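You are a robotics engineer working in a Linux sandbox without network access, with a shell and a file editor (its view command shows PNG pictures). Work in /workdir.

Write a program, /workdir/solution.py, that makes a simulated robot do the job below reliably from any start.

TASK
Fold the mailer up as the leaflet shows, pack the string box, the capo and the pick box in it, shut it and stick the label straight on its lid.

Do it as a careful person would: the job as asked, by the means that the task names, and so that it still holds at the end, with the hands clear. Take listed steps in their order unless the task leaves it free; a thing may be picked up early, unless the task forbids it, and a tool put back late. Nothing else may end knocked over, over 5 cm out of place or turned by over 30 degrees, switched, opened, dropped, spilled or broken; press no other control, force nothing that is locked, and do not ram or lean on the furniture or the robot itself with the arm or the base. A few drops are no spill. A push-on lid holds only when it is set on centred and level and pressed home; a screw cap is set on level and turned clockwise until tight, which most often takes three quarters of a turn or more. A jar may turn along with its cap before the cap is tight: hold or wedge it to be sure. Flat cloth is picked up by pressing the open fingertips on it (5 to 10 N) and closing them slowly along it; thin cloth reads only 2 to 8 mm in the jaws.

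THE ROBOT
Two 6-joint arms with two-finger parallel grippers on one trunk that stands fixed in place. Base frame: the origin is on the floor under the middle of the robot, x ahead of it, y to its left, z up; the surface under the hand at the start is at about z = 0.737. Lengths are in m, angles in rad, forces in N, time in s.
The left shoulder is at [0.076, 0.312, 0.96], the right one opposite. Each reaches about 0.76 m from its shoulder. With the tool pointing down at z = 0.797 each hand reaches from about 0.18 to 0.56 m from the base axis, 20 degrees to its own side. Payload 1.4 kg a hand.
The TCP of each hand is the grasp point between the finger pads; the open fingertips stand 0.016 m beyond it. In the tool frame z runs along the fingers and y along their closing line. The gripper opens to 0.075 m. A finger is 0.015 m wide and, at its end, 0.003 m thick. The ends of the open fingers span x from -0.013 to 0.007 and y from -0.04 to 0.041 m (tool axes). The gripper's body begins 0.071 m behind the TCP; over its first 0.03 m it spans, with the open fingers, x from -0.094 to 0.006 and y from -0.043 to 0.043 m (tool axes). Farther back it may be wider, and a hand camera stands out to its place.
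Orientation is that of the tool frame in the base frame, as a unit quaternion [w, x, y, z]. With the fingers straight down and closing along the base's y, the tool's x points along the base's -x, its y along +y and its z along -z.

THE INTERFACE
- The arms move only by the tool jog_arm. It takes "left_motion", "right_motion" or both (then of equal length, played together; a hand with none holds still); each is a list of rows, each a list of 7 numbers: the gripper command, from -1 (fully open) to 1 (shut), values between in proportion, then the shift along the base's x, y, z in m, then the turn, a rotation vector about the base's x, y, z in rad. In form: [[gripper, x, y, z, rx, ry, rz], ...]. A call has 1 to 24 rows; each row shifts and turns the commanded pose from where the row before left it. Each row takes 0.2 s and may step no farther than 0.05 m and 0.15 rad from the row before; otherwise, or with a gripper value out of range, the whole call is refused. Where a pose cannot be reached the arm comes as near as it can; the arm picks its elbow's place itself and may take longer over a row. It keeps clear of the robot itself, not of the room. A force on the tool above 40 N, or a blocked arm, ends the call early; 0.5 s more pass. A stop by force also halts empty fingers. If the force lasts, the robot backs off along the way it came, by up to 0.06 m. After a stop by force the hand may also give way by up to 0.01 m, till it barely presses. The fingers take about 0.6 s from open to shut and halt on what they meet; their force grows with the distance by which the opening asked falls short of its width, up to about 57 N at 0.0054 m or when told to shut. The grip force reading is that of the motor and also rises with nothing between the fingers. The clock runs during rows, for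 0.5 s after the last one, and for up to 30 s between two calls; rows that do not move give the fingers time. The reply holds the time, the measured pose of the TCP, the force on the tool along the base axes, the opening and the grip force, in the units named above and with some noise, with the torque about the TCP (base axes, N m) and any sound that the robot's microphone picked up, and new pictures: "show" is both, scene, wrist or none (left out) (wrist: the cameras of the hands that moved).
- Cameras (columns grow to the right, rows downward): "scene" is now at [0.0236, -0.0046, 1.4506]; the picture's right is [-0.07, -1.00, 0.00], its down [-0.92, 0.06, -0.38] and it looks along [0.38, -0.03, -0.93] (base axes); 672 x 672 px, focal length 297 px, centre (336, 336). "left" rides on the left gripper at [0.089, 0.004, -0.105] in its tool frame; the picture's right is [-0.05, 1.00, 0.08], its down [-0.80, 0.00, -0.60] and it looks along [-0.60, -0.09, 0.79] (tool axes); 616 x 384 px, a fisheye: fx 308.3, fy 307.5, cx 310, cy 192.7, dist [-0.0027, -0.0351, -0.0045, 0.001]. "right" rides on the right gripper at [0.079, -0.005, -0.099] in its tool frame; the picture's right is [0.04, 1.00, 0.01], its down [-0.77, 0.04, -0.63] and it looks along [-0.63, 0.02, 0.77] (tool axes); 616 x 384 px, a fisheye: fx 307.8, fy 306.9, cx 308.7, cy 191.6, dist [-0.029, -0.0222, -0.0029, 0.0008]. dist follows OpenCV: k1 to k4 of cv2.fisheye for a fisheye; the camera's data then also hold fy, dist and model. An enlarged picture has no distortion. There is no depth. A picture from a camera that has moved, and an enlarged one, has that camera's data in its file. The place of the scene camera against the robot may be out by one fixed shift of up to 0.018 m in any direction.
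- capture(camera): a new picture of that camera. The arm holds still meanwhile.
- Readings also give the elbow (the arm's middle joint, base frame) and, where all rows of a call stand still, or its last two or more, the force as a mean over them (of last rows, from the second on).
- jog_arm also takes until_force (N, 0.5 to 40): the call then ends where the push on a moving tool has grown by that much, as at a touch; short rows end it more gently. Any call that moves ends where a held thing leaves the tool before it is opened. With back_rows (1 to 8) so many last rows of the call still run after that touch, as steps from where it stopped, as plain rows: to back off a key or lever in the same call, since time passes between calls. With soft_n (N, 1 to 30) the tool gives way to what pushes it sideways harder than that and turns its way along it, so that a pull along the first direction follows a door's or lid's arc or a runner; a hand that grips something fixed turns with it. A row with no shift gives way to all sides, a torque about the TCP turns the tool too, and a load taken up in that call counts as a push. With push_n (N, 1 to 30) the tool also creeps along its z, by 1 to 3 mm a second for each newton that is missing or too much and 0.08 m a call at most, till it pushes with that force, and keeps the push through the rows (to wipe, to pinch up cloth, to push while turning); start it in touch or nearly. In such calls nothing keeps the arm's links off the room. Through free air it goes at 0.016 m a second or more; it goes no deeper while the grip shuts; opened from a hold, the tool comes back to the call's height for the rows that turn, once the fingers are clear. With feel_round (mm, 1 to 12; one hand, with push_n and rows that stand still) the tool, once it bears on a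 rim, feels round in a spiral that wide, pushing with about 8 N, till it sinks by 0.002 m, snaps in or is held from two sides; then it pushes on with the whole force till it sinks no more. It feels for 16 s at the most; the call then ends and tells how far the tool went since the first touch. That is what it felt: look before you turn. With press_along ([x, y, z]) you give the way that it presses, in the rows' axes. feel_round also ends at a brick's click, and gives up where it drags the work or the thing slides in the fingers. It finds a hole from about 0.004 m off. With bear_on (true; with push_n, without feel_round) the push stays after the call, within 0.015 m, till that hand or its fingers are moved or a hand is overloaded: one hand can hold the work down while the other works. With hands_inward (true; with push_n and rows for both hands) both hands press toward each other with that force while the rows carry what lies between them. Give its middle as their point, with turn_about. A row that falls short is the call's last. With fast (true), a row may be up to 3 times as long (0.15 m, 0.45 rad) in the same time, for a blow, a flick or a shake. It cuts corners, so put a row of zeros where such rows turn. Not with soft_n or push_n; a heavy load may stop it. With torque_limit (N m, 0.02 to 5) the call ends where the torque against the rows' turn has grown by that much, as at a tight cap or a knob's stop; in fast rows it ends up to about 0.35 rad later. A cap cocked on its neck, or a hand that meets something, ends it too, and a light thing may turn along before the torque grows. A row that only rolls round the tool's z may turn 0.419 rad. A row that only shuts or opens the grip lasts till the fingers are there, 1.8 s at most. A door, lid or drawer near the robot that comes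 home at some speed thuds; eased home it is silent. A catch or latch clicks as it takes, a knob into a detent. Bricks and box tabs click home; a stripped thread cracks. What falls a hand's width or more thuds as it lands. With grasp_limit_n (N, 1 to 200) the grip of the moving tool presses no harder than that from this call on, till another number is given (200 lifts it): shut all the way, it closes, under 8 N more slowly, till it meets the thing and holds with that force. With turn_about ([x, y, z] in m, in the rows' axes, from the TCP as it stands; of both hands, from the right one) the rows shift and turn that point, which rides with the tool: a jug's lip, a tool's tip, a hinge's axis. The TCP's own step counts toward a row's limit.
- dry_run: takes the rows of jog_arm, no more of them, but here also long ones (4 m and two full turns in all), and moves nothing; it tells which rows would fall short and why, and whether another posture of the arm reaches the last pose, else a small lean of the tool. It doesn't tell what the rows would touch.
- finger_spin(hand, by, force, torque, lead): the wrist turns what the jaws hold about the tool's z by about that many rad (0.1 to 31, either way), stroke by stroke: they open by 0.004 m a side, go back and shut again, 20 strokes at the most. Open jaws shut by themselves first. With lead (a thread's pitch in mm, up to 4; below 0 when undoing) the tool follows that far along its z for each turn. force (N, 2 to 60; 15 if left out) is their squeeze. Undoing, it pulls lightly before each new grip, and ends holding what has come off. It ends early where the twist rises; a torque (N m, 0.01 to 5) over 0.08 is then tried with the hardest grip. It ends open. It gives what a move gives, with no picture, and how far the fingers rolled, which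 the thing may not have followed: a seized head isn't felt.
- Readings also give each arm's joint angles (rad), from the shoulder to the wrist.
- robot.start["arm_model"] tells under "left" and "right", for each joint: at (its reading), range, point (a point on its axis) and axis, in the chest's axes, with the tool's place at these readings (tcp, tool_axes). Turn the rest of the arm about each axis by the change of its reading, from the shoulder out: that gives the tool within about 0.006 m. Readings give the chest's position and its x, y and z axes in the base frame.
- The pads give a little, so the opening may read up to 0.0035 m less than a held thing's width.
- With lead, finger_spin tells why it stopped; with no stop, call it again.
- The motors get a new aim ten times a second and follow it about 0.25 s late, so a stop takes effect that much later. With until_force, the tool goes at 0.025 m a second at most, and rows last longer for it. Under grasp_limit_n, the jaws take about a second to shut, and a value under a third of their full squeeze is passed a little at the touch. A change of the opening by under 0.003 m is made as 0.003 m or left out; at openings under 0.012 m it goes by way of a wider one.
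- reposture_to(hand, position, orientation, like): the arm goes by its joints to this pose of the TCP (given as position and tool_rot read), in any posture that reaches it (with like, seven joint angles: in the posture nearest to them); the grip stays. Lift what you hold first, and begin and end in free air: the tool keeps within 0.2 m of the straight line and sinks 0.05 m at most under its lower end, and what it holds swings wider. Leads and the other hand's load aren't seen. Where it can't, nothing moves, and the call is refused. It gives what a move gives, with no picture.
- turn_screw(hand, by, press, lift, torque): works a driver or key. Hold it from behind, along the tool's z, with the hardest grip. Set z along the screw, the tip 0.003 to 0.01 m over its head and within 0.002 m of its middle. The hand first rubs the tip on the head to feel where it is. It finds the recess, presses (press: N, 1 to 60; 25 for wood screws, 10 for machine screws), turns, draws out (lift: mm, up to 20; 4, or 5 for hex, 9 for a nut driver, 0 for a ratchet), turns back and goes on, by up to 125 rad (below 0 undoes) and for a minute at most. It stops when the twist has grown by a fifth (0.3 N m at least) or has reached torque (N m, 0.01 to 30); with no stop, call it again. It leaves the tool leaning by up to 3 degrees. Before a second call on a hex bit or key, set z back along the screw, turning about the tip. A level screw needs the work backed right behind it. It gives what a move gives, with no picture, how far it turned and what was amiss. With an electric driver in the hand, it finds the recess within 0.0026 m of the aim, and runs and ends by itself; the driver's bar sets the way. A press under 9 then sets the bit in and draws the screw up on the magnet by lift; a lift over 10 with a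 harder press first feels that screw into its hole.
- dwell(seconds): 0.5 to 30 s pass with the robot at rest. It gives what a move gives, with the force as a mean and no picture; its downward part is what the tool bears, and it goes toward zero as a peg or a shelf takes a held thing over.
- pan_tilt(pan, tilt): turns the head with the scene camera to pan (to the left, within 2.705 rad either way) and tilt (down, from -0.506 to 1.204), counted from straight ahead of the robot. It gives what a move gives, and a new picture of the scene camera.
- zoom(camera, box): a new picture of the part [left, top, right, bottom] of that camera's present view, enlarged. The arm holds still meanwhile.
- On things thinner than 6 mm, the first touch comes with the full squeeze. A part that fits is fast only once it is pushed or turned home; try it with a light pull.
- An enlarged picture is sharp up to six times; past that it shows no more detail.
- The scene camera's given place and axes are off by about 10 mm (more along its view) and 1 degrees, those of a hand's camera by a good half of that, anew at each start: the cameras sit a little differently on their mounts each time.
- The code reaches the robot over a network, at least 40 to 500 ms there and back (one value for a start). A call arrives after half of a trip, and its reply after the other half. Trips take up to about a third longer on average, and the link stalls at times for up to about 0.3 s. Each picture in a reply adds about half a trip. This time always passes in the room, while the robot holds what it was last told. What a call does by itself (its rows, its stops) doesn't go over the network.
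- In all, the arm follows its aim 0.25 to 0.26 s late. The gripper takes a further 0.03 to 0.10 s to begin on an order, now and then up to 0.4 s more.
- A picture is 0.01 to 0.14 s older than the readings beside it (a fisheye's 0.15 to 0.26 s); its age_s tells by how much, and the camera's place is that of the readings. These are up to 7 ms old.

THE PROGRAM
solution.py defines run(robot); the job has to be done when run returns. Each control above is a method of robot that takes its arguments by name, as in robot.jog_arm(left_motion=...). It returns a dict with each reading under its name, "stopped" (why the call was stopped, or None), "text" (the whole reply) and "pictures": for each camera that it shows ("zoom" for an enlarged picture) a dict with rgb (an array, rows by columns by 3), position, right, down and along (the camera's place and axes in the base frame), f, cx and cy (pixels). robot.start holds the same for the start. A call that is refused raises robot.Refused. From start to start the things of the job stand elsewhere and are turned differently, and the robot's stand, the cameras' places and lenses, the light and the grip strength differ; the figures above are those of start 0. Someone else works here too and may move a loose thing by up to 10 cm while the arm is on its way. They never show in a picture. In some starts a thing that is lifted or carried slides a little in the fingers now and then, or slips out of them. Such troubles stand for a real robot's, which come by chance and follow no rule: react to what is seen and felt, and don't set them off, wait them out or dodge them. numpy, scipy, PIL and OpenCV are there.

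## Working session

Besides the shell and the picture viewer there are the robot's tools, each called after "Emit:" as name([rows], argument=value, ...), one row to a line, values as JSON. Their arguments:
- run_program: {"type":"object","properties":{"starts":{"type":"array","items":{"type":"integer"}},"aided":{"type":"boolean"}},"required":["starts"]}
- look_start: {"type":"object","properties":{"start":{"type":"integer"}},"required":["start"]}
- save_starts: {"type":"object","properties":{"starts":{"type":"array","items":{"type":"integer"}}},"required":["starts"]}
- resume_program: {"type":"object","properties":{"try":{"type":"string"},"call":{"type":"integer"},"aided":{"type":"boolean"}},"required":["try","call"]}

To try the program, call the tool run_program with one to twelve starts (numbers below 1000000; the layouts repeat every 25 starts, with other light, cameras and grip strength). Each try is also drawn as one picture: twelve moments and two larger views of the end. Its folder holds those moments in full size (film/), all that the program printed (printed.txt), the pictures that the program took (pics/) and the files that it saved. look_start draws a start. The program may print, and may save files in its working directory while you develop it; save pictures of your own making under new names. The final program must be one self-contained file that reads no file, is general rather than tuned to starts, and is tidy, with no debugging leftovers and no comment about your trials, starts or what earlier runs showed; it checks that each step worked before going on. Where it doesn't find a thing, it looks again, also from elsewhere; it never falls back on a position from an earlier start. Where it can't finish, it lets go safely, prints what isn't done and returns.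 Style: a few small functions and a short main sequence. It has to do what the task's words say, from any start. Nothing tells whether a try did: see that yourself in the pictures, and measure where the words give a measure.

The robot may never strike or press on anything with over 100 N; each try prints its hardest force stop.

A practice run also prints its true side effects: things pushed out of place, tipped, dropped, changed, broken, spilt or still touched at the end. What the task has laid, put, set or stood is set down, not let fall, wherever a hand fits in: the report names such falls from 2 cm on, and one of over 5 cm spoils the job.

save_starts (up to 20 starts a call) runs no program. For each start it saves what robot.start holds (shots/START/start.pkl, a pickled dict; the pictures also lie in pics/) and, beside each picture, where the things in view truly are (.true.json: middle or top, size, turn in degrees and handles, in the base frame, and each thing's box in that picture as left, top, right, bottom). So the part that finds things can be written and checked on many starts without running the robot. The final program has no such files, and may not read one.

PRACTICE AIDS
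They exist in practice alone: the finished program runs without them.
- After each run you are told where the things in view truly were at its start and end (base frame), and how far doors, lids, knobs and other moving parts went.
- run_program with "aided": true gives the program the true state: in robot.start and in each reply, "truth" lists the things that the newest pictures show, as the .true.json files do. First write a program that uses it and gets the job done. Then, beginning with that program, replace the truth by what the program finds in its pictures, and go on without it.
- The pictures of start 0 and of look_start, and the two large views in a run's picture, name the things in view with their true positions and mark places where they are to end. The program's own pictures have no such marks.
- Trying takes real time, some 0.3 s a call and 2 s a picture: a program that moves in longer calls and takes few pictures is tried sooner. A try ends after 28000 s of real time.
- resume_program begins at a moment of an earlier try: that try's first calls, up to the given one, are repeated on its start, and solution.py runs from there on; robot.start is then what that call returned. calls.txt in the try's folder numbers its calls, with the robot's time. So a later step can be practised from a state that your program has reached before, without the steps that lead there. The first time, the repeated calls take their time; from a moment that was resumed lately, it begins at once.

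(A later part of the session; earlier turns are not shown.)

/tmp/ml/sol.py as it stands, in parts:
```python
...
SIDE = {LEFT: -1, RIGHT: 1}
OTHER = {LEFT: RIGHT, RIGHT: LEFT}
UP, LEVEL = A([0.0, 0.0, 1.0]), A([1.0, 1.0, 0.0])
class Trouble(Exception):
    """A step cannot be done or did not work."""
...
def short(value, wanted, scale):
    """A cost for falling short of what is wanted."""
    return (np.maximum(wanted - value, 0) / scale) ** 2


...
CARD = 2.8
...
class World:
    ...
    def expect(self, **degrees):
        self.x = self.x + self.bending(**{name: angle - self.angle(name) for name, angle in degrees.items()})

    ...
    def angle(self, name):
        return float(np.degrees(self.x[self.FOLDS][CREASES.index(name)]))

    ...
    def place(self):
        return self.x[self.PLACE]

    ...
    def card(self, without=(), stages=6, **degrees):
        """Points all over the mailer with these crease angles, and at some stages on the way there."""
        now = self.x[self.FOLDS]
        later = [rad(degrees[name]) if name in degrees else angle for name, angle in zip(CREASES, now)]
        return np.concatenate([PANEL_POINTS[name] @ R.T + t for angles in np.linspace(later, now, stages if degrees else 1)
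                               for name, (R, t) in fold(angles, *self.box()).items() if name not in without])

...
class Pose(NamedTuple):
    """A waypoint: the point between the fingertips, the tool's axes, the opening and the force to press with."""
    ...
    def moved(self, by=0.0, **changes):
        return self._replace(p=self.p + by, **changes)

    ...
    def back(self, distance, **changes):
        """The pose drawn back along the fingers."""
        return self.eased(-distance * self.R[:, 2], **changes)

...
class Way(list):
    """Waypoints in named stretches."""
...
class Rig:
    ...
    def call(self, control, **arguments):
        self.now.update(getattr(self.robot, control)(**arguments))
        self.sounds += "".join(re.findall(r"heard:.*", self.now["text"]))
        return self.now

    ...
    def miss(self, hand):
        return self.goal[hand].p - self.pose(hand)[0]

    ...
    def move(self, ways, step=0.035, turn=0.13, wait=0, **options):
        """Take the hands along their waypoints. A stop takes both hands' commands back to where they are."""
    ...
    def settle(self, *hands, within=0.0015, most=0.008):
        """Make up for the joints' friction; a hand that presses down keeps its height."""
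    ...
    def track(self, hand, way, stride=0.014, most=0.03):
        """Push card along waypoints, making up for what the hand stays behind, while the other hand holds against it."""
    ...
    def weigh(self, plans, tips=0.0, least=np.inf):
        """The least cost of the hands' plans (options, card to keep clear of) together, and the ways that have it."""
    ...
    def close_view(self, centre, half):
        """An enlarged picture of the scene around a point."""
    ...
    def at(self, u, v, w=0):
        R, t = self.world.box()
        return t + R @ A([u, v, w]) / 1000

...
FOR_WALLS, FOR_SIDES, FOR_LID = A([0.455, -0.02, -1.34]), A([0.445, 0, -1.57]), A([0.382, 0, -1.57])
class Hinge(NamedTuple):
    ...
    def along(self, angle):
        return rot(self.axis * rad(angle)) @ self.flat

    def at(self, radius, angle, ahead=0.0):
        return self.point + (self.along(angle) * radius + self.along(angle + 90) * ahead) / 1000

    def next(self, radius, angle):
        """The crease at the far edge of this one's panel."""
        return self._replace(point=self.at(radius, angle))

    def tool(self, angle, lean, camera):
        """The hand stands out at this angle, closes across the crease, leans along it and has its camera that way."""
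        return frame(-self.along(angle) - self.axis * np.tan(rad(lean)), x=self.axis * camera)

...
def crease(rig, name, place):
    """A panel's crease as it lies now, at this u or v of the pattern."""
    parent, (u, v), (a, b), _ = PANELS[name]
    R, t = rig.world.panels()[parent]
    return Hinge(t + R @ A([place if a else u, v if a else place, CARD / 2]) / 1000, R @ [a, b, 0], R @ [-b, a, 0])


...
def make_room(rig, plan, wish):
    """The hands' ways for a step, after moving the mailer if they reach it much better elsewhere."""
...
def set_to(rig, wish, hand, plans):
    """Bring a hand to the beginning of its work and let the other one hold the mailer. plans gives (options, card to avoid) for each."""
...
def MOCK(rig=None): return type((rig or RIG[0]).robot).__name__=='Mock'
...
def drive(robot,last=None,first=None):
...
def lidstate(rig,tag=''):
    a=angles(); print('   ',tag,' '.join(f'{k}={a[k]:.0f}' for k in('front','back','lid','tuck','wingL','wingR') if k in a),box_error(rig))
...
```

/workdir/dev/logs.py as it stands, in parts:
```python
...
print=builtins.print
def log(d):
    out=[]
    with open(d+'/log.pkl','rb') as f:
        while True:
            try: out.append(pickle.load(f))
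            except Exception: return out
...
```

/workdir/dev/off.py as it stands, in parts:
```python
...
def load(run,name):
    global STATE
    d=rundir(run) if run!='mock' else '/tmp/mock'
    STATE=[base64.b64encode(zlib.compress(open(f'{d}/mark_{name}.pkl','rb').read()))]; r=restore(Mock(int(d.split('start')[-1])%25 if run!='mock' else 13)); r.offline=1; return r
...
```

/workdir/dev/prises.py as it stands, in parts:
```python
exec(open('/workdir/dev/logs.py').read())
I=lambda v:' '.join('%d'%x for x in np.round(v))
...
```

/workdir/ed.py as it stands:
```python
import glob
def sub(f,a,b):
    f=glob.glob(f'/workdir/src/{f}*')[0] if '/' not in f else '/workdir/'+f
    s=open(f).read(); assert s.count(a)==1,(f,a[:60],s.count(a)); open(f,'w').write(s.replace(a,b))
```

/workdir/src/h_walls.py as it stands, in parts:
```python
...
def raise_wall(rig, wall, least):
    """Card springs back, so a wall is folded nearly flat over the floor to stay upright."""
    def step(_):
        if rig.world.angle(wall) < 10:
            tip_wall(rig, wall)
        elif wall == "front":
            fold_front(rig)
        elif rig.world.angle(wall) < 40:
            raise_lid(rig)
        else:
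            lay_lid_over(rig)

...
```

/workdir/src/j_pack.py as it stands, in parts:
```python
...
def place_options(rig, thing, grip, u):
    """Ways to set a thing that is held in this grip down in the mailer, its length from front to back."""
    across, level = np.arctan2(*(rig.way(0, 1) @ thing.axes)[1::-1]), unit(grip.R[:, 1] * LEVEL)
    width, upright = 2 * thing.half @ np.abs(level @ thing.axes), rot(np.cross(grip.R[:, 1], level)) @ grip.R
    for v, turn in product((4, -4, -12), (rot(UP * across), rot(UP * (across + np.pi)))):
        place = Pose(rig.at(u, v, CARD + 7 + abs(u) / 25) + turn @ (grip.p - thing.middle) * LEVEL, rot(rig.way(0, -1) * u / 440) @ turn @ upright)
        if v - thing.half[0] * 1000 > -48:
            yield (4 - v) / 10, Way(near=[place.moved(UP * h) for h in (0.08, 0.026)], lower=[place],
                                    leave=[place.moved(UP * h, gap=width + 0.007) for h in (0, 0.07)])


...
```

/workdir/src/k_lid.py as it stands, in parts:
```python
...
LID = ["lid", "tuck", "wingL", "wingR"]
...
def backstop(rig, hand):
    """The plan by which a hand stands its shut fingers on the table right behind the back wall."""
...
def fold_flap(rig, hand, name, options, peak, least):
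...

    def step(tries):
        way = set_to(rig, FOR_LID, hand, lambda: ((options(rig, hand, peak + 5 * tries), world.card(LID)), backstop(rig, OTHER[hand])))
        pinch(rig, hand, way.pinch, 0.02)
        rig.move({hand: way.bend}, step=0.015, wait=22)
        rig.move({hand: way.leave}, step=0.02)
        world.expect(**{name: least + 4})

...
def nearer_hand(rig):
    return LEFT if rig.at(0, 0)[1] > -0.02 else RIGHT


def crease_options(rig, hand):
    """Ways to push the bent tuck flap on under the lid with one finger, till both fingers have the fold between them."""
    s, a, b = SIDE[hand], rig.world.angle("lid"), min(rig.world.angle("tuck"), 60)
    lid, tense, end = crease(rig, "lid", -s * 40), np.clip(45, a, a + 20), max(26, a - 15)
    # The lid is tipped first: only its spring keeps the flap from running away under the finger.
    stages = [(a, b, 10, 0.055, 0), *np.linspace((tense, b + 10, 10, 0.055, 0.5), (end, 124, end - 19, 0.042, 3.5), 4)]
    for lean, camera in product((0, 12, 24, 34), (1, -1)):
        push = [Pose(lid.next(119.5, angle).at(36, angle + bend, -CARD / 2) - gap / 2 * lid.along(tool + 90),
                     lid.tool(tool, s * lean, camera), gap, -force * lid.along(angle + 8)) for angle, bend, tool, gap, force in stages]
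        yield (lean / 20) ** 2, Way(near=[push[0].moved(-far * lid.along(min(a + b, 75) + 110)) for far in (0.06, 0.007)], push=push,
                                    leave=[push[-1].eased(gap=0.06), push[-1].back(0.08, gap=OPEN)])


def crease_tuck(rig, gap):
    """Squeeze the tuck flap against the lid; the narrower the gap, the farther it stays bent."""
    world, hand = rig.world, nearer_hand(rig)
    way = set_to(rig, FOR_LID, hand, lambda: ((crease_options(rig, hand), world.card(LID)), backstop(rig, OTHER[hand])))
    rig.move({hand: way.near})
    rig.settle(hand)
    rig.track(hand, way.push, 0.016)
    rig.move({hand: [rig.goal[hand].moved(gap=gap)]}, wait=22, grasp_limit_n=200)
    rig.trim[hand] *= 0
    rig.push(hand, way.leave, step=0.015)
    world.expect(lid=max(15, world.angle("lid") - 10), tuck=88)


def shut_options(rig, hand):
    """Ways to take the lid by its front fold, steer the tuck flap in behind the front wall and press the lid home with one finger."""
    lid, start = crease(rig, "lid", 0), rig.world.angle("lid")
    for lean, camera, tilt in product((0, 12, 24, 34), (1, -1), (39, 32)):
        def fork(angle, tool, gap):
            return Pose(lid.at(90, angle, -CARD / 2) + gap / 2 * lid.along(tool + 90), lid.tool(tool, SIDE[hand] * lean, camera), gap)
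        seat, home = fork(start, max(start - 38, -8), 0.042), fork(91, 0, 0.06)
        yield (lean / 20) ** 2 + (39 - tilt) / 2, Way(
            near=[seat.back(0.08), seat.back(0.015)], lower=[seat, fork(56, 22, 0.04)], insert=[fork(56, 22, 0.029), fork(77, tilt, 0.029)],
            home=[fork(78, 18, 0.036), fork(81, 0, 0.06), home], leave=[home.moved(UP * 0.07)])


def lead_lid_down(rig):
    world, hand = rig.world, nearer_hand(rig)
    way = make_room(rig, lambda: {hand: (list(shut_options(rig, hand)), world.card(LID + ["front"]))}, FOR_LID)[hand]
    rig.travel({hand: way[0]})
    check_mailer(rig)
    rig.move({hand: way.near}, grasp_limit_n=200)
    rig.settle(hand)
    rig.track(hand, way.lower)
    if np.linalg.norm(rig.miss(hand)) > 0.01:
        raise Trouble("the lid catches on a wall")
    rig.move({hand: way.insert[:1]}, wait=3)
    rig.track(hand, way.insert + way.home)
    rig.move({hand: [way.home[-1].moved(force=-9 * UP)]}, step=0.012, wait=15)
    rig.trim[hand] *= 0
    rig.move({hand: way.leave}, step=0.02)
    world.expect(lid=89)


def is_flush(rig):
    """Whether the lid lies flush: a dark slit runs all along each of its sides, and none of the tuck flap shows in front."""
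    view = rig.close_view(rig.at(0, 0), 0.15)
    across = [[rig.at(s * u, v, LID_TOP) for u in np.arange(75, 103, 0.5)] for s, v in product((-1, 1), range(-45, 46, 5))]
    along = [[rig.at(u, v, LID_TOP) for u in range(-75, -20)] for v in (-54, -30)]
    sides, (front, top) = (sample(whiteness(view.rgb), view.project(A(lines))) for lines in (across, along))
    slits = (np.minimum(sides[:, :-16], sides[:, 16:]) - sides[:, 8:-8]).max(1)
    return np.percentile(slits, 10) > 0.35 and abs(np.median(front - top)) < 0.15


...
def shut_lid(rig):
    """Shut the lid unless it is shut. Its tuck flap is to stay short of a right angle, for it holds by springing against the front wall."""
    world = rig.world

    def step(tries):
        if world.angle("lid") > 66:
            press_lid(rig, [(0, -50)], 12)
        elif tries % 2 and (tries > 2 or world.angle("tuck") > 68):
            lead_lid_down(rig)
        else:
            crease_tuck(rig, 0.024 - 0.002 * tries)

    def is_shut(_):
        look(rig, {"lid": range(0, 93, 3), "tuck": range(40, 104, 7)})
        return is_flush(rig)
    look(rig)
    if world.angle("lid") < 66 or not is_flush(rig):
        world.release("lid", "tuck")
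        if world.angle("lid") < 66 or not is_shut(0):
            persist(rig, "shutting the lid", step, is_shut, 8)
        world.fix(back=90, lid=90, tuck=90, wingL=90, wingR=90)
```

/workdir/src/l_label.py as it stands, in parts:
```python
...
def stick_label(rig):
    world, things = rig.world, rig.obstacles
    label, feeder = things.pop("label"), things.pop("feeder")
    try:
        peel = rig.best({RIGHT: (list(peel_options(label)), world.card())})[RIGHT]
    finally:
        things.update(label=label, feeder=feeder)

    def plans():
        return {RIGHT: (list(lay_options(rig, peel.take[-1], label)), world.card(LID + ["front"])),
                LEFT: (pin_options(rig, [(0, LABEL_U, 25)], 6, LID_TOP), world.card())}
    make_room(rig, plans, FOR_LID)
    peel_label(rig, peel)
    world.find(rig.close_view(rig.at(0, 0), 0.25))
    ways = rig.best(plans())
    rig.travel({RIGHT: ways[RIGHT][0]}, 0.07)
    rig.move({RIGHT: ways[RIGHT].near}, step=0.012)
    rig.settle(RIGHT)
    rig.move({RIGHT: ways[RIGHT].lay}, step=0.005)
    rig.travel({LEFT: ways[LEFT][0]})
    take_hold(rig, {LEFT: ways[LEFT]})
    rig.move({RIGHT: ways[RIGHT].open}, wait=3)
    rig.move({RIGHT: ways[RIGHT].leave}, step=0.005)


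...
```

```bash
cd /workdir && grep -n "def short" -A3 src/*.py; cat > /tmp/ed1.py <<'EOF'
from ed import sub
sub('j_','''    """Ways to set a thing that is held in this grip down in the mailer, its length from front to back."""''','''    """Ways to set a thing that is held in this grip down in the mailer, its length from front to back, with room in front for the tuck flap."""''')
sub('j_','product((4, -4, -12),','product((8, 2, -4, -12),')
sub('j_','''        if v - thing.half[0] * 1000 > -48:
            yield (4 - v) / 10, Way(near=[place.moved(UP * h) for h in (0.08, 0.026)], lower=[place],
                                    leave=[place.moved(UP * h, gap=width + 0.007) for h in (0, 0.07)])
''','''        yield (8 - v) / 10 + short(57 + v - thing.half[0] * 1000, 21, 2.5), Way(
            near=[place.moved(UP * h) for h in (0.08, 0.026)], lower=[place], leave=[place.moved(UP * h, gap=width + 0.007) for h in (0, 0.07)])
''')
old=open('src/k_lid.py').read(); old=old[old.index('def crease_options'):old.index('def is_flush')]
sub('k_',old,'''def shut_options(rig, hand):
    """Ways to push the tuck flap under the lid till their fold is between the fingers, steer it in behind the front wall and press the lid home."""
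    s, a, b = SIDE[hand], rig.world.angle("lid"), min(rig.world.angle("tuck"), 60)
    lid, tense, end = crease(rig, "lid", -s * 40), np.clip(45, a, a + 20), max(26, a - 15)
    # The lid is tipped first: only its spring keeps the flap from running away under the finger.
    stages = [(a, b, 10, 0.055, 0), *np.linspace((tense, b + 10, 10, 0.055, 0.5), (end, 100 + end, end - 19, 0.042, 3.5), 4)]
    for lean, camera, tilt in product((0, 12, 24, 34), (1, -1), (39, 32)):
        def fork(angle, tool, gap):
            return Pose(lid.at(90, angle, -CARD / 2) + gap / 2 * lid.along(tool + 90), lid.tool(tool, s * lean, camera), gap)
        push = [Pose(lid.next(119.5, angle).at(36, angle + bend, -CARD / 2) - gap / 2 * lid.along(tool + 90),
                     lid.tool(tool, s * lean, camera), gap, -force * lid.along(angle + 8)) for angle, bend, tool, gap, force in stages]
        home = [fork(78, 18, 0.036), fork(81, 0, 0.06), fork(91, 0, 0.06)]
        yield (lean / 20) ** 2 + (39 - tilt) / 2, Way(
            near=[push[0].moved(-far * lid.along(min(a + b, 75) + 110)) for far in (0.06, 0.007)], push=push, lower=[fork(56, 22, 0.04)],
            insert=[fork(56, 22, 0.029), fork(77, tilt, 0.029)], home=home, leave=[home[-1].moved(UP * 0.07)])


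def tuck_in(rig):
    world, hand = rig.world, nearer_hand(rig)
    way = set_to(rig, FOR_LID, hand, lambda: ((shut_options(rig, hand), world.card(LID + ["front"])), backstop(rig, OTHER[hand])))
    rig.move({hand: way.near}, grasp_limit_n=200)
    rig.settle(hand)
    rig.track(hand, way.push, 0.016)
    rig.move({hand: [rig.goal[hand].moved(gap=0.036)]}, wait=3)
    rig.trim[hand] *= 0
    rig.track(hand, way.lower)
    if np.linalg.norm(rig.miss(hand)) > 0.01:
        raise Trouble("the lid catches on a wall")
    rig.move({hand: way.insert[:1]}, wait=3)
    rig.track(hand, way.insert + way.home)
    rig.move({hand: [way.home[-1].moved(force=-9 * UP)]}, step=0.012, wait=15)
    rig.trim[hand] *= 0
    rig.move({hand: way.leave}, step=0.02)
    world.expect(lid=89, tuck=88)


''')
sub('k_','''        elif tries % 2 and (tries > 2 or world.angle("tuck") > 68):
            lead_lid_down(rig)
        else:
            crease_tuck(rig, 0.024 - 0.002 * tries)
''','''        else:
            tuck_in(rig)
''')
sub('k_','''    def step(tries):
        if world.angle("lid") > 66:''','''    def step(_):
        if world.angle("lid") > 66:''')
sub('k_','step, is_shut, 8)','step, is_shut, 6)')
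sub('k_','lower=[fork(56, 22, 0.04)]','lower=[fork(56, 22, 0.036)]')
sub('l_','''    make_room(rig, plans, FOR_LID)
''','''    make_room(rig, plans, FOR_LID)
    if not is_flush(rig):
        raise Trouble("the lid has come up")
''')
EOF
PYTHONPATH=. python3 /tmp/ed1.py; cat > /tmp/s6.py <<'EOF'
exec(open('/workdir/dev/logs.py').read())
new=shut_options
s=open('/workdir/old/src_126/k_lid.py').read(); exec(s[s.index('def crease_options'):s.index('def crease_tuck')])
run=sys.argv[1]; d='runs/'+run; marks=sorted(int(f.split('_')[-1][:-4]) for f in glob.glob(d+'/mark_*'))
n=[r['n'] for r in log(d) if any(b.startswith('crease_tuck') for b in r['by'])][0]
m=int(sys.argv[2]) if sys.argv[2:] else max(m for m in marks if m<n); rig=load(run,m); w=rig.world; print(run,m,marks[-14:],w.angle('lid'),w.angle('tuck'))
for y in (-.1,-.04,0,.06,.12):
    out=''
    for x in (.33,.35,.37,.39,.41,.43,.45):
        w.x[w.PLACE]=[x,y,-np.pi/2]; h=nearer_hand(rig)
        out+=' | %4.0f %4.0f'%tuple(rig.weigh({h:(list(f(rig,h)),w.card(LID+['front'])),OTHER[h]:backstop(rig,OTHER[h])})[0] for f in (crease_options,new))
    print('%5.2f'%y,out,flush=True)
EOF
(python3 /tmp/s6.py 126_start110 > /tmp/s4a.txt 2>&1 & python3 /tmp/s6.py 126_start111 719 > /tmp/s4b.txt 2>&1; wait); cat /tmp/s4a.txt /tmp/s4b.txt
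```

```text
src/a_geo.py:36:def short(value, wanted, scale):
src/a_geo.py-37-    """A cost for falling short of what is wanted."""
src/a_geo.py-38-    return (np.maximum(wanted - value, 0) / scale) ** 2
src/a_geo.py-39-
126_start110 611 [487, 507, 525, 547, 548, 564, 593, 610, 611, 638, 673, 678, 714, 716] -0.3953653044745103 46.64069340094954
-0.10  |    7   27 |    7   12 |    7    7 |    9    9 |   11   11 |   11   13 |  inf  inf
-0.04  |    7  inf |    8   12 |    9    9 |    9    9 |  inf  inf |  inf  inf |   20  inf
 0.00  |    7  inf |    7   12 |    9    9 |    9    9 |  inf  inf |  inf  inf |  inf  inf
 0.06  |    7   25 |    7   12 |    7    7 |    7    7 |   11   11 |   17   17 |  inf  inf
 0.12  |    6   22 |    6   10 |    7    7 |    8    8 |   10   10 |  inf  inf |  inf  inf
126_start111 719 [595, 596, 634, 664, 668, 719, 743, 766, 789, 813, 867, 887, 908, 930] 56.41371813661024 66.01673384091599
-0.10  |    2   31 |    2    8 |    2    5 |    3    4 |    5    6 |   12   12 |  inf  inf
-0.04  |    3   56 |    3    9 |    3    5 |    3    3 |    5    6 |    7    8 |  inf  inf
 0.00  |    3  inf |    3    9 |    3    4 |    3    3 |    4    4 |    7    7 |    8    9
 0.06  |    2   53 |    2    9 |    2    4 |    2    3 |    2    3 |    4    6 |    9    9
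 0.12  |    2   24 |    2    8 |    2    4 |    2    3 |    4    6 |    6    6 |  inf  inf
```

```bash
cd /workdir && cat dev/x51.py dev/all.py mk.py; grep -n "def drive" -A32 dev/dbg.py; grep -n "def restore" -A22 dev/dbg.py
```

```text
def fold_flaps(rig): fold_flap(rig, nearer_hand(rig), "tuck", tuck_options, 105, 38)
def run(robot):
    rig=drive(robot,first="folding the lid's flaps"); rig.call('dwell',seconds=20); rig.close_view(rig.at(0,0),.16); lidstate(rig,'after 20 s')
def run(robot):
    rig=drive(robot)
    if not MOCK(rig): rig.call('dwell',seconds=20)
#!/usr/bin/env python3
# mk.py EXP [RUN MARK]...: build solution.py from src + dev/dbg.py + dev/EXP.py (+ embedded states)
import sys,glob,os,zlib,base64
from m import rundir
s=''.join(open(f).read().rstrip()+'\n\n\n' for f in sorted(glob.glob('src/*.py')))
if sys.argv[1]=='final': s=s.rstrip()+'\n'
else:
    s+=open('dev/dbg.py').read()+'\n'; st=[]
    for run,mark in zip(sys.argv[2::2],sys.argv[3::2]):
        d=rundir(run) if run!='mock' else '/tmp/mock'; st.append(base64.b64encode(zlib.compress(open(f'{d}/mark_{mark}.pkl','rb').read()))); print('resume',os.path.basename(d),'call',mark)
    s+='STATE=%r\n'%st
    s+=open(f'dev/{sys.argv[1]}.py').read()
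open('solution.py','w').write(s); compile(s,'s','exec')
183:def drive(robot,last=None,first=None):
184-    rig=RIG[0]=restore(robot) if STATE else Rig(robot); todo=list(steps()); names=[n for n,_ in todo]
185-    todo=todo[names.index(first or getattr(rig,'stage',names[0])):]; t0=time.time(); ok='ok'
186-    try:
187-        for name,step in todo:
188-            rig.stage=name; rig.n=getattr(rig,'n',0); mark(rig)
189-            (mock_bearings if MOCK(rig) and step is get_bearings else step)(rig)
190-            if step is get_bearings: tell(rig,'bearings'); print('  table',(rig.table.middle-rig.table.axes[:,0]*.5)*1000,'leaflet',(rig.obstacles['leaflet'].middle-rig.obstacles['leaflet'].axes[:,0]*.5)*1000)
191-            if MOCK(rig): mark(rig,name.replace(' ','_'))
192-            if last and last in name: break
193-    except Exception as e:
194-        ok='FAILED '+name+': '+repr(e); print('ERROR',ok,[(f.name,f.lineno) for f in traceback.extract_tb(e.__traceback__) if f.name not in('new','_','st')][1:])
195-    if not MOCK(rig): mark(rig)
196-    print('END',ok,'t=%.0f real %.0f cpu %.0f'%(rig.now['t'],time.time()-t0,time.process_time()),'MB',__import__('resource').getrusage(0).ru_maxrss//1024)
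197-    return rig
198-@wrap(None,'prise')
199-def _(old,rig,hand,way):
200-    old(rig,hand,way)
201-    if not MOCK(rig): tell(rig,' prised',False)
202-@wrap(None,'pinch')
203-def _(old,rig,hand,*a):
204-    try: old(rig,hand,*a)
205-    except Trouble:
206-        show(rig,hand); rig.view(hand); tell(rig,' nopinch',False); raise
207-@wrap(None,'label_lid')
208-def _(old,rig):
209-    def rep():
210-        if MOCK(rig): return
211-        v=rig.close_view(rig.at(0,0),.16); b=find_label(v,rig.at(0,0,LID_TOP)-UP*LABEL_HEIGHT,.13); t=TRUTH.get('label'); m=TRUTH.get('mailer')
212-        print('  label seen',b and (rig.local(b.middle),np.degrees(np.arcsin(b.axes[:,0]@rig.way(1,0))).round(1)),'true',t and ((A(t['centre'])-m['centre'])@rot(UP*rad(m['yaw']))*1000,round(t['yaw']-m['yaw'],1)))
213-    old(rig); rep()
214-def lidstate(rig,tag=''):
215-    a=angles(); print('   ',tag,' '.join(f'{k}={a[k]:.0f}' for k in('front','back','lid','tuck','wingL','wingR') if k in a),box_error(rig))
45:def restore(robot):
46-    d=min((UP_(io.BytesIO(zlib.decompress(base64.b64decode(s)))).load() for s in STATE),key=lambda d:abs(d['now']['t']-robot.start['t'])+100*sum(np.abs(A(d['now'][h+'_joint angles'])-robot.start[h+'_joint angles']).sum() for h in HANDS)); TRUTH.update(d.pop('TRUTH'))
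47-    for a in d['arms'].values(): a.straight=.2403; a.range[1:3,0]=-.6,.44
48-    if type(robot).__name__=="Mock": robot.resume(d)
49-    rig=RIG[0]=Rig.__new__(Rig); rig.robot=robot; rig.snags={h:[] for h in HANDS}; vars(rig).update(d); rig.now.update(robot.start); rig.world.arms=rig.arms; rig.world.locked={k:rig.world.angle(k)+(k in('front','back') and isinstance(rig.world.locked,list)) for k in rig.world.locked}
50-    if MOCK(rig) and 'rundir' not in globals(): mock_vision(rig)
51-    return rig
52-SHORT={'front wall':'front','back wall':'back','lid':'lid','tuck flap':'tuck'}
53-for s_,k_ in(('right','R'),('left','L')):
54-    for a_,b_ in(('front ear','fear'),('back ear','bear'),('outer wall','outer'),('wall top','top'),('inner wall','inner'),('lid wing','wing')): SHORT[s_+' '+a_]=b_+k_
55-def angles(): return {SHORT[n[7:]]:t['now'] for n,t in TRUTH.items() if n.startswith('mailer') and 'now' in t and t.get('n',0)>=RIG[0].n-1}
56-LAST={}
57-def box_error(rig):
58-    m=TRUTH.get('mailer')
59-    if not m: return ''
60-    e=rig.world.place()-[*m['centre'][:2],rad(m['yaw'])]; e=A([e[0]*1000,e[1]*1000,(np.degrees(e[2])+180)%360-180])
61-    return 'err %s'%e.round().astype(int)+(' TILT %s'%m['tilt'] if m['tilt']>1 else '')
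62-def tell(rig,tag='',est=True):
63-    a=angles(); ch={k:v for k,v in sorted(a.items()) if abs(v-LAST.get(k,0))>1.5 or est and abs(v-rig.world.angle(k))>6}; LAST.update(ch); p=rig.world.place()
64-    print(' ',tag,'(%.3f %.3f %.0f)'%(p[0],p[1],np.degrees(p[2])),box_error(rig),' '.join(f'{k}={v:.0f}'+(f'~{rig.world.angle(k):.0f}' if est and abs(v-rig.world.angle(k))>2 else '') for k,v in ch.items()))
65-def overlay(rig,view,name):
66-    im=view.rgb.copy(); uv,good=view.marks
67-    for q,g in zip(uv,good): cv2.circle(im,(int(round(q[0])),int(round(q[1]))),1,(0,255,0) if g else (255,0,0),-1)
```

```bash
cd /workdir && grep -n "def tuck_in\|def crease_tuck\|def lead_lid_down" src/k_lid.py; cat > dev/x52.py <<'EOF'
def run(robot):
    rig=drive(robot,first="shutting the lid",last="shutting the lid")
    if not MOCK(rig): rig.call('dwell',seconds=20); rig.close_view(rig.at(0,0),.16); lidstate(rig,'after 20 s')
EOF
./mk.py x52 126_start110 611 126_start111 719; mkdir -p /tmp/ml; cp solution.py /tmp/ml/sol.py; ls runs | tail -3
```

```text
83:def tuck_in(rig):
resume 126_start110 call 611
resume 126_start111 call 719
126_start120
126_start121
126_start123
```

Emit:
resume_program(try="126_start110", call=611, aided=true)

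```text
start 110: the program ran to its end; ended at 1355 s after 59 calls; force stops 1, the hardest at 40 N; side effects: none; picture: runs/127_start110/film.png
truly, at the start (base frame, m): mailer middle [0.411, -0.073, 0.749], turned -59.0 degrees; string box middle [0.472, 0.297, 0.762], turned -101.0 degrees; mailer inside top [0.414, -0.071, 0.75], turned -59.0 degrees; capo middle [0.55, 0.286, 0.763], turned -98.0 degrees; pick box middle [0.623, 0.269, 0.763], turned 81.0 degrees; label middle [0.434, -0.404, 0.822], turned -96.0 degrees; black player clock key middle [0.281, 0.679, 0.795], slid to -0.0 (shut 0.0, open 0.003); clock reset key middle [0.227, 0.694, 0.792], slid to -0.0 (shut 0.0, open 0.003); white player clock key middle [0.172, 0.709, 0.795], slid to -0.0 (shut 0.0, open 0.003); chess clock middle [0.227, 0.694, 0.761], turned 165.0 degrees; label feeder middle [0.472, -0.408, 0.785], turned -96.0 degrees; empty can middle [0.028, -0.668, 0.967], turned 172.0 degrees; mailer right front ear middle [0.399, -0.223, 0.749], turned to -0.0 degrees (shut 90.0, open 0.0); sandwich press switch middle [0.492, -0.783, 0.935], turned to -7.0 degrees (shut -7.0, open 7.0); spares tray middle [0.55, 0.286, 0.753], turned -98.0 degrees; mailer right inner wall middle [0.508, -0.234, 0.749], turned to 0.0 degrees (shut 90.0, open 0.0)
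truly, at the end (base frame, m): mailer middle [0.366, -0.001, 0.749], turned -94.0 degrees; pick box middle [0.36, 0.063, 0.761], turned -3.0 degrees; label middle [0.434, -0.404, 0.822], turned -96.0 degrees; empty can middle [0.028, -0.668, 0.967], turned 172.0 degrees; black player clock key middle [0.281, 0.679, 0.795], slid to -0.0 (shut 0.0, open 0.003); chess clock middle [0.227, 0.694, 0.761], turned 165.0 degrees; empty can middle [-0.056, -0.656, 0.967], turned 172.0 degrees; label feeder middle [0.472, -0.408, 0.785], turned -96.0 degrees; mailer right wall top middle [0.36, -0.096, 0.804], turned to 83.0 degrees (shut 90.0, open 0.0); mailer right front ear middle [0.325, -0.094, 0.775], turned to 89.5 degrees (shut 90.0, open 0.0); cookery book middle [0.181, -0.756, 0.608], turned 172.0 degrees
truly, parts that move: black player clock key slides from 0 (shut) to 3 (open) mm: -0 at the start, -0 to -0 on the way, -0 at the end; clock reset key slides from 0 (shut) to 3 (open) mm: -0 at the start, -0 to -0 on the way, -0 at the end; white player clock key slides from 0 (shut) to 3 (open) mm: -0 at the start, -0 to -0 on the way, -0 at the end; mailer right front ear turns from 90 (shut) to 0 (open) degrees: -0 at the start, -27.8 to 170.5 on the way, 89.5 at the end; sandwich press switch turns from -7 (shut) to 7 (open) degrees: -7 at the start, -7 to -7 on the way, -7 at the end; mailer right inner wall turns from 90 (shut) to 0 (open) degrees: 0 at the start, -5.6 to 108.3 on the way, 96.2 at the end; mailer front wall turns from 90 (shut) to 0 (open) degrees: 0 at the start, 0 to 146.2 on the way, 89.4 at the end; mailer right wall top turns from 90 (shut) to 0 (open) degrees: 0 at the start, -0.3 to 156.8 on the way, 83 at the end
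```

Emit:
resume_program(try="126_start111", call=719, aided=true)

```text
start 111: the program ran to its end; ended at 1886 s after 269 calls; force stops 0; side effects: none; picture: runs/128_start111/film.png
truly, at the start (base frame, m): mailer middle [0.376, -0.082, 0.739], turned -84.0 degrees; string box middle [0.448, 0.267, 0.752], turned -105.0 degrees; mailer inside top [0.38, -0.082, 0.74], turned -84.0 degrees; capo middle [0.529, 0.25, 0.753], turned -102.0 degrees; pick box middle [0.616, 0.244, 0.752], turned 71.0 degrees; label middle [0.391, -0.411, 0.812], turned -102.0 degrees; mailer front wall middle [0.288, -0.091, 0.739], turned to 0.0 degrees (shut 90.0, open 0.0); black player clock key middle [0.286, 0.661, 0.779], slid to -0.0 (shut 0.0, open 0.003); mailer left front ear middle [0.276, 0.031, 0.739], turned to -0.0 degrees (shut 90.0, open 0.0); mailer right front ear middle [0.301, -0.212, 0.739], turned to -0.0 degrees (shut 90.0, open 0.0); mailer left outer wall middle [0.363, 0.043, 0.739], turned to 0.0 degrees (shut 90.0, open 0.0); clock reset key middle [0.259, 0.704, 0.776], slid to -0.0 (shut 0.0, open 0.003); mailer left wall top middle [0.36, 0.074, 0.739], turned to 0.0 degrees (shut 90.0, open 0.0); mailer right outer wall middle [0.389, -0.207, 0.739], turned to 0.0 degrees (shut 90.0, open 0.0); mailer left inner wall middle [0.357, 0.104, 0.739], turned to 0.0 degrees (shut 90.0, open 0.0); mailer back wall middle [0.465, -0.073, 0.739], turned to -0.0 degrees (shut 90.0, open 0.0)
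truly, at the end (base frame, m): mailer middle [0.478, -0.126, 0.739], turned -75.0 degrees; string box middle [0.485, -0.191, 0.75], turned -165.0 degrees; mailer inside top [0.482, -0.125, 0.74], turned -75.0 degrees; capo middle [0.474, -0.133, 0.751], turned -168.0 degrees; pick box middle [0.446, -0.072, 0.75], turned 19.0 degrees; label middle [0.494, -0.14, 0.825], turned -73.0 degrees; black player clock key middle [0.286, 0.661, 0.779], slid to -0.0 (shut 0.0, open 0.003); clock reset key middle [0.259, 0.704, 0.776], slid to -0.0 (shut 0.0, open 0.003); label feeder middle [0.428, -0.419, 0.775], turned -102.0 degrees; chess clock middle [0.259, 0.704, 0.748], turned 121.0 degrees; white player clock key middle [0.233, 0.748, 0.779], slid to -0.0 (shut 0.0, open 0.003); mailer tuck flap middle [0.418, -0.143, 0.843], turned to 63.7 degrees (shut 90.0, open 0.0); mailer right front ear middle [0.471, -0.227, 0.764], turned to 89.5 degrees (shut 90.0, open 0.0); mailer right lid wing middle [0.499, -0.212, 0.808], turned to 87.8 degrees (shut 90.0, open 0.0); mailer right wall top middle [0.504, -0.218, 0.794], turned to 83.5 degrees (shut 90.0, open 0.0); mailer right outer wall middle [0.504, -0.221, 0.766], turned to 89.5 degrees (shut 90.0, open 0.0)
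truly, parts that move: mailer front wall turns from 90 (shut) to 0 (open) degrees: 0 at the start, 0 to 159.2 on the way, 90.8 at the end; black player clock key slides from 0 (shut) to 3 (open) mm: -0 at the start, -0 to -0 on the way, -0 at the end; mailer left front ear turns from 90 (shut) to 0 (open) degrees: -0 at the start, -72.8 to 149.1 on the way, 89.5 at the end; mailer right front ear turns from 90 (shut) to 0 (open) degrees: -0 at the start, -72.8 to 164 on the way, 89.5 at the end; mailer left outer wall turns from 90 (shut) to 0 (open) degrees: 0 at the start, -2.4 to 90.5 on the way, 89.5 at the end; clock reset key slides from 0 (shut) to 3 (open) mm: -0 at the start, -0 to -0 on the way, -0 at the end; mailer left wall top turns from 90 (shut) to 0 (open) degrees: 0 at the start, 0 to 155.8 on the way, 90.1 at the end; mailer right outer wall turns from 90 (shut) to 0 (open) degrees: 0 at the start, 0 to 90.5 on the way, 89.5 at the end
```

```bash
cd /workdir && ./tr 127_start110 | cut -c1-200; python3 dev/lg.py 127_start110 0 2000 lr lid tuck 2>&1 | cut -c1-170 | tail -45
```

```text
612 - shutting the lid 0
641 ! stopped in row 2 (left hand): the held thing left the tool; the commanded pose is now the []
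660 peak err [21 8 4] back=91 bearR=90 fearR=90 front=90 innerR=96 lid=91 outerR=90 topR=83 tuck=88 wingR=89
661 done F22/13 err [31 -3 6] 
668 flush True lid None ~113
668 END ok t=1332 real 116 cpu 6 MB 142
670 after 20 s 
621 tuck_in  l[41 67 209] e[-1 -1 4] F[2 3 1] g55 r[48 74 -1] e[-1 1 2] F[0 0 11] g0 lid=1.0 tuck=47.5 box[-1 2 2 -1 t0] 
622 settle  l[39 66 211] e[1 0 2] F[2 2 1] g55 r[48 74 -1] e[-1 1 2] F[2 0 9] g0  
623 settle  l[40 65 213] e[0 1 0] F[-1 -2 -1] g55 r[48 74 -1] e[-1 1 2] F[1 0 10] g0  
624 track  l[41 57 210] e[-1 -2 -8] F[2 2 2] g55 r[48 74 -1] e[-1 1 2] F[1 0 9] g0 lid=2.7 tuck=48.7 box[-1 2 2 -1 t0] 
625 track  l[42 47 202] e[-2 -1 -4] F[0 2 1] g55 r[48 74 -1] e[-1 1 2] F[0 0 10] g0 lid=6.1 tuck=54.3 box[-1 2 2 -1 t0] 
626 track  l[41 37 197] e[-1 -3 -4] F[1 2 3] g55 r[48 74 -1] e[-1 1 2] F[1 0 11] g0 lid=8.8 tuck=59.8 box[-1 2 2 -1 t0] 
627 track  l[41 25 190] e[-1 -2 -2] F[0 1 1] g55 r[48 74 -1] e[-1 1 2] F[1 0 10] g0 lid=13.7 tuck=62.8 box[-1 2 2 -1 t0] 
628 track  l[41 12 183] e[-1 -1 -1] F[1 1 4] g51 r[48 74 -1] e[-1 1 2] F[1 2 10] g0 lid=18.9 tuck=63.4 box[-1 2 2 -1 t0] 
629 track  l[41 6 171] e[-1 1 -1] F[0 0 4] g51 r[48 74 -1] e[-1 1 2] F[2 0 10] g0 lid=22.3 tuck=76.5 box[-1 2 2 -1 t0] 
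630 track  l[39 1 160] e[1 4 -4] F[0 -2 5] g47 r[48 74 -1] e[-1 1 2] F[0 1 9] g0 lid=25.9 tuck=84.6 box[-1 2 2 -1 t0] 
631 track  l[39 -2 143] e[1 7 4] F[-1 -2 5] g42 r[48 74 -2] e[-1 1 3] F[0 0 8] g0 lid=31.6 tuck=102.9 box[-1 4 2 0 t0] 
632 track  l[39 6 128] e[1 4 7] F[0 -2 2] g42 r[48 74 -2] e[-1 1 3] F[2 1 10] g0 lid=27.4 tuck=124.4 box[-1 4 2 0 t0] 
633 tuck_in  l[39 15 131] e[1 -4 4] F[0 -1 3] g34 r[49 75 -1] e[-1 1 2] F[1 2 10] g0 lid=23.1 tuck=135.3 box[-1 5 2 0 t0] 
634 track  l[41 9 127] e[-1 -8 -1] F[0 1 6] g34 r[49 75 -2] e[-1 1 3] F[2 2 11] g0 lid=26.3 tuck=136.1 box[-1 5 2 0 t0] 
635 track  l[42 4 124] e[-1 -8 -2] F[0 2 1] g34 r[49 75 -1] e[-1 1 2] F[1 2 10] g0 lid=29.5 tuck=135.8 box[-2 5 2 0 t0] 
636 track  l[41 -4 122] e[0 -4 -3] F[0 2 2] g34 r[49 75 -2] e[-1 1 3] F[2 1 12] g0 lid=31.6 tuck=135.6 box[-2 0 2 0 t0] 
637 track  l[41 -10 118] e[-1 -3 -4] F[-1 2 3] g35 r[49 75 -2] e[-1 1 3] F[0 2 11] g0 lid=34.9 tuck=135.0 box[-2 -2 2 0 t0] 
638 track  l[42 -16 114] e[-2 -3 -5] F[-1 2 3] g35 r[49 75 -2] e[-1 1 3] F[2 0 11] g0 lid=38.5 tuck=134.8 box[-1 -4 2 0 t0] 
639 track  l[43 -24 109] e[-3 -1 -4] F[-1 1 4] g35 r[49 75 -2] e[-1 1 3] F[2 1 11] g0 lid=44.1 tuck=133.7 box[0 -6 2 0 t0] 
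640 track  l[44 -31 103] e[-3 3 -2] F[0 0 2] g35 r[49 75 -2] e[-2 1 3] F[-1 -1 8] g0 lid=49.6 tuck=132.4 box[1 -9 2 0 t0] 
641 tuck_in  l[45 -26 109] e[-5 -1 -8] F[0 -1 2] g27 r[45 76 5] e[2 -1 -4] F[1 1 0] g0 lid=46.3 tuck=142.3 box[3 -10 2 0 t0] stopped in row 2 (left hand): the held thing 
642 tuck_in  l[44 -23 111] e[-5 -4 -9] F[-2 -1 4] g28 r[49 76 -2] e[-2 -1 3] F[-1 0 12] g0 lid=43.8 tuck=140.4 box[3 -10 2 0 t0] 
643 tuck_in  l[44 -23 111] e[-5 -3 -10] F[-1 0 3] g28 r[49 76 -2] e[-2 -1 3] F[-1 0 12] g0 lid=43.8 tuck=140.3 box[3 -10 2 0 t0] 
644 track  l[46 -28 101] e[-7 -3 -12] F[-1 -2 3] g28 r[49 76 -2] e[-2 -1 3] F[0 1 12] g0 lid=51.6 tuck=141.1 box[4 -8 2 1 t0] 
645 track  l[46 -28 95] e[-6 -4 -8] F[-1 0 5] g28 r[49 76 -2] e[-2 -1 3] F[-1 -1 12] g0 lid=55.9 tuck=141.4 box[5 -7 2 1 t0] 
646 track  l[46 -31 88] e[-6 -2 -5] F[1 -1 5] g28 r[49 76 -2] e[-2 -1 3] F[1 2 12] g0 lid=61.4 tuck=141.1 box[5 -7 2 1 t0] 
647 track  l[45 -35 79] e[-6 -1 -4] F[1 0 3] g28 r[49 76 -2] e[-2 -1 3] F[0 0 13] g0 lid=68.0 tuck=140.6 box[4 -7 2 1 t0] 
648 track  l[40 -40 67] e[-1 1 1] F[1 -1 3] g34 r[49 76 -2] e[-2 -1 3] F[0 0 13] g0 lid=75.1 tuck=130.1 box[0 -7 2 1 t0] 
649 track  l[39 -40 67] e[1 -3 3] F[-1 -1 5] g35 r[49 76 -2] e[-2 -1 3] F[1 0 11] g0 lid=78.4 tuck=124.6 box[1 -3 2 0 t0] 
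650 track  l[36 -40 69] e[3 -6 2] F[0 0 4] g60 r[49 76 -2] e[-2 -1 3] F[0 0 11] g0 lid=73.0 tuck=104.8 box[0 -7 2 0 t0] 
651 track  l[37 -44 69] e[2 -3 1] F[0 2 2] g60 r[49 76 -2] e[-2 -1 3] F[0 0 12] g0 lid=72.8 tuck=103.5 box[0 -9 2 -1 t0] 
652 track  l[36 -62 63] e[4 6 8] F[2 1 2] g60 r[49 76 -2] e[-2 -1 3] F[0 0 10] g0 lid=84.5 tuck=94.5 box[1 -24 2 -5 t0] 
653 track  l[37 -64 61] e[3 5 -2] F[-3 -2 7] g60 r[49 76 -2] e[-2 -1 3] F[-1 1 12] g0 lid=87.7 tuck=91.8 box[1 -24 2 -5 t0] 
654 track  l[40 -61 60] e[0 2 -5] F[-2 -1 8] g60 r[49 76 -2] e[-2 -1 3] F[0 -1 10] g0 lid=88.7 tuck=90.9 box[3 -22 2 -4 t0] 
655 track  l[40 -61 60] e[0 2 -4] F[-3 -1 9] g60 r[49 76 -2] e[-2 -1 3] F[-1 0 10] g0 lid=89.0 tuck=90.6 box[3 -22 2 -4 t0] 
656 track  l[40 -60 59] e[0 1 -4] F[-5 -3 13] g60 r[49 76 -2] e[-2 -1 3] F[0 0 10] g0 lid=90.1 tuck=89.5 box[3 -22 2 -4 t0] 
657 track  l[43 -59 59] e[-3 0 -3] F[-3 -1 12] g60 r[49 76 -2] e[-2 -1 3] F[-1 -2 12] g0 lid=90.5 tuck=89.1 box[7 -21 2 -4 t0] 
658 track  l[43 -59 59] e[-3 0 -3] F[-5 -1 14] g60 r[49 76 -2] e[-2 -1 3] F[1 0 10] g0 lid=90.5 tuck=89.0 box[7 -21 2 -4 t0] 
659 track  l[42 -59 58] e[-3 0 -3] F[-4 -2 14] g60 r[49 76 -2] e[-2 -1 3] F[0 0 11] g0 lid=90.7 tuck=88.9 box[7 -21 2 -4 t0] 
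660 tuck_in  l[41 -60 56] e[-2 1 -1] F[-4 -1 22] g60 r[49 76 -2] e[-2 -1 3] F[1 -1 11] g0 lid=91.2 tuck=88.4 box[7 -21 2 -4 t0] 
661 tuck_in  l[36 -65 116] e[3 6 9] F[0 0 0] g60 r[49 76 -2] e[-2 -1 3] F[2 1 12] g0 lid=91.1 tuck=88.4 box[-4 -31 2 -6 t0] 
662 let_go  l[36 -66 116] e[3 7 10] F[-1 0 0] g60 r[47 76 0] e[0 -1 -2] F[1 0 2] g0  
663 let_go  l[36 -66 116] e[3 7 10] F[0 0 -1] g60 r[128 108 15] e[-1 2 4] F[-1 -2 1] g0  
664 travel  l[-496 -181 196] e[2 5 7] F[0 0 1] g75 r[476 -204 196] e[-2 0 7] F[0 1 1] g75  box[-4 -31 2 -6 t0] 
668      box[-2 1 2 -0 t0] 
```

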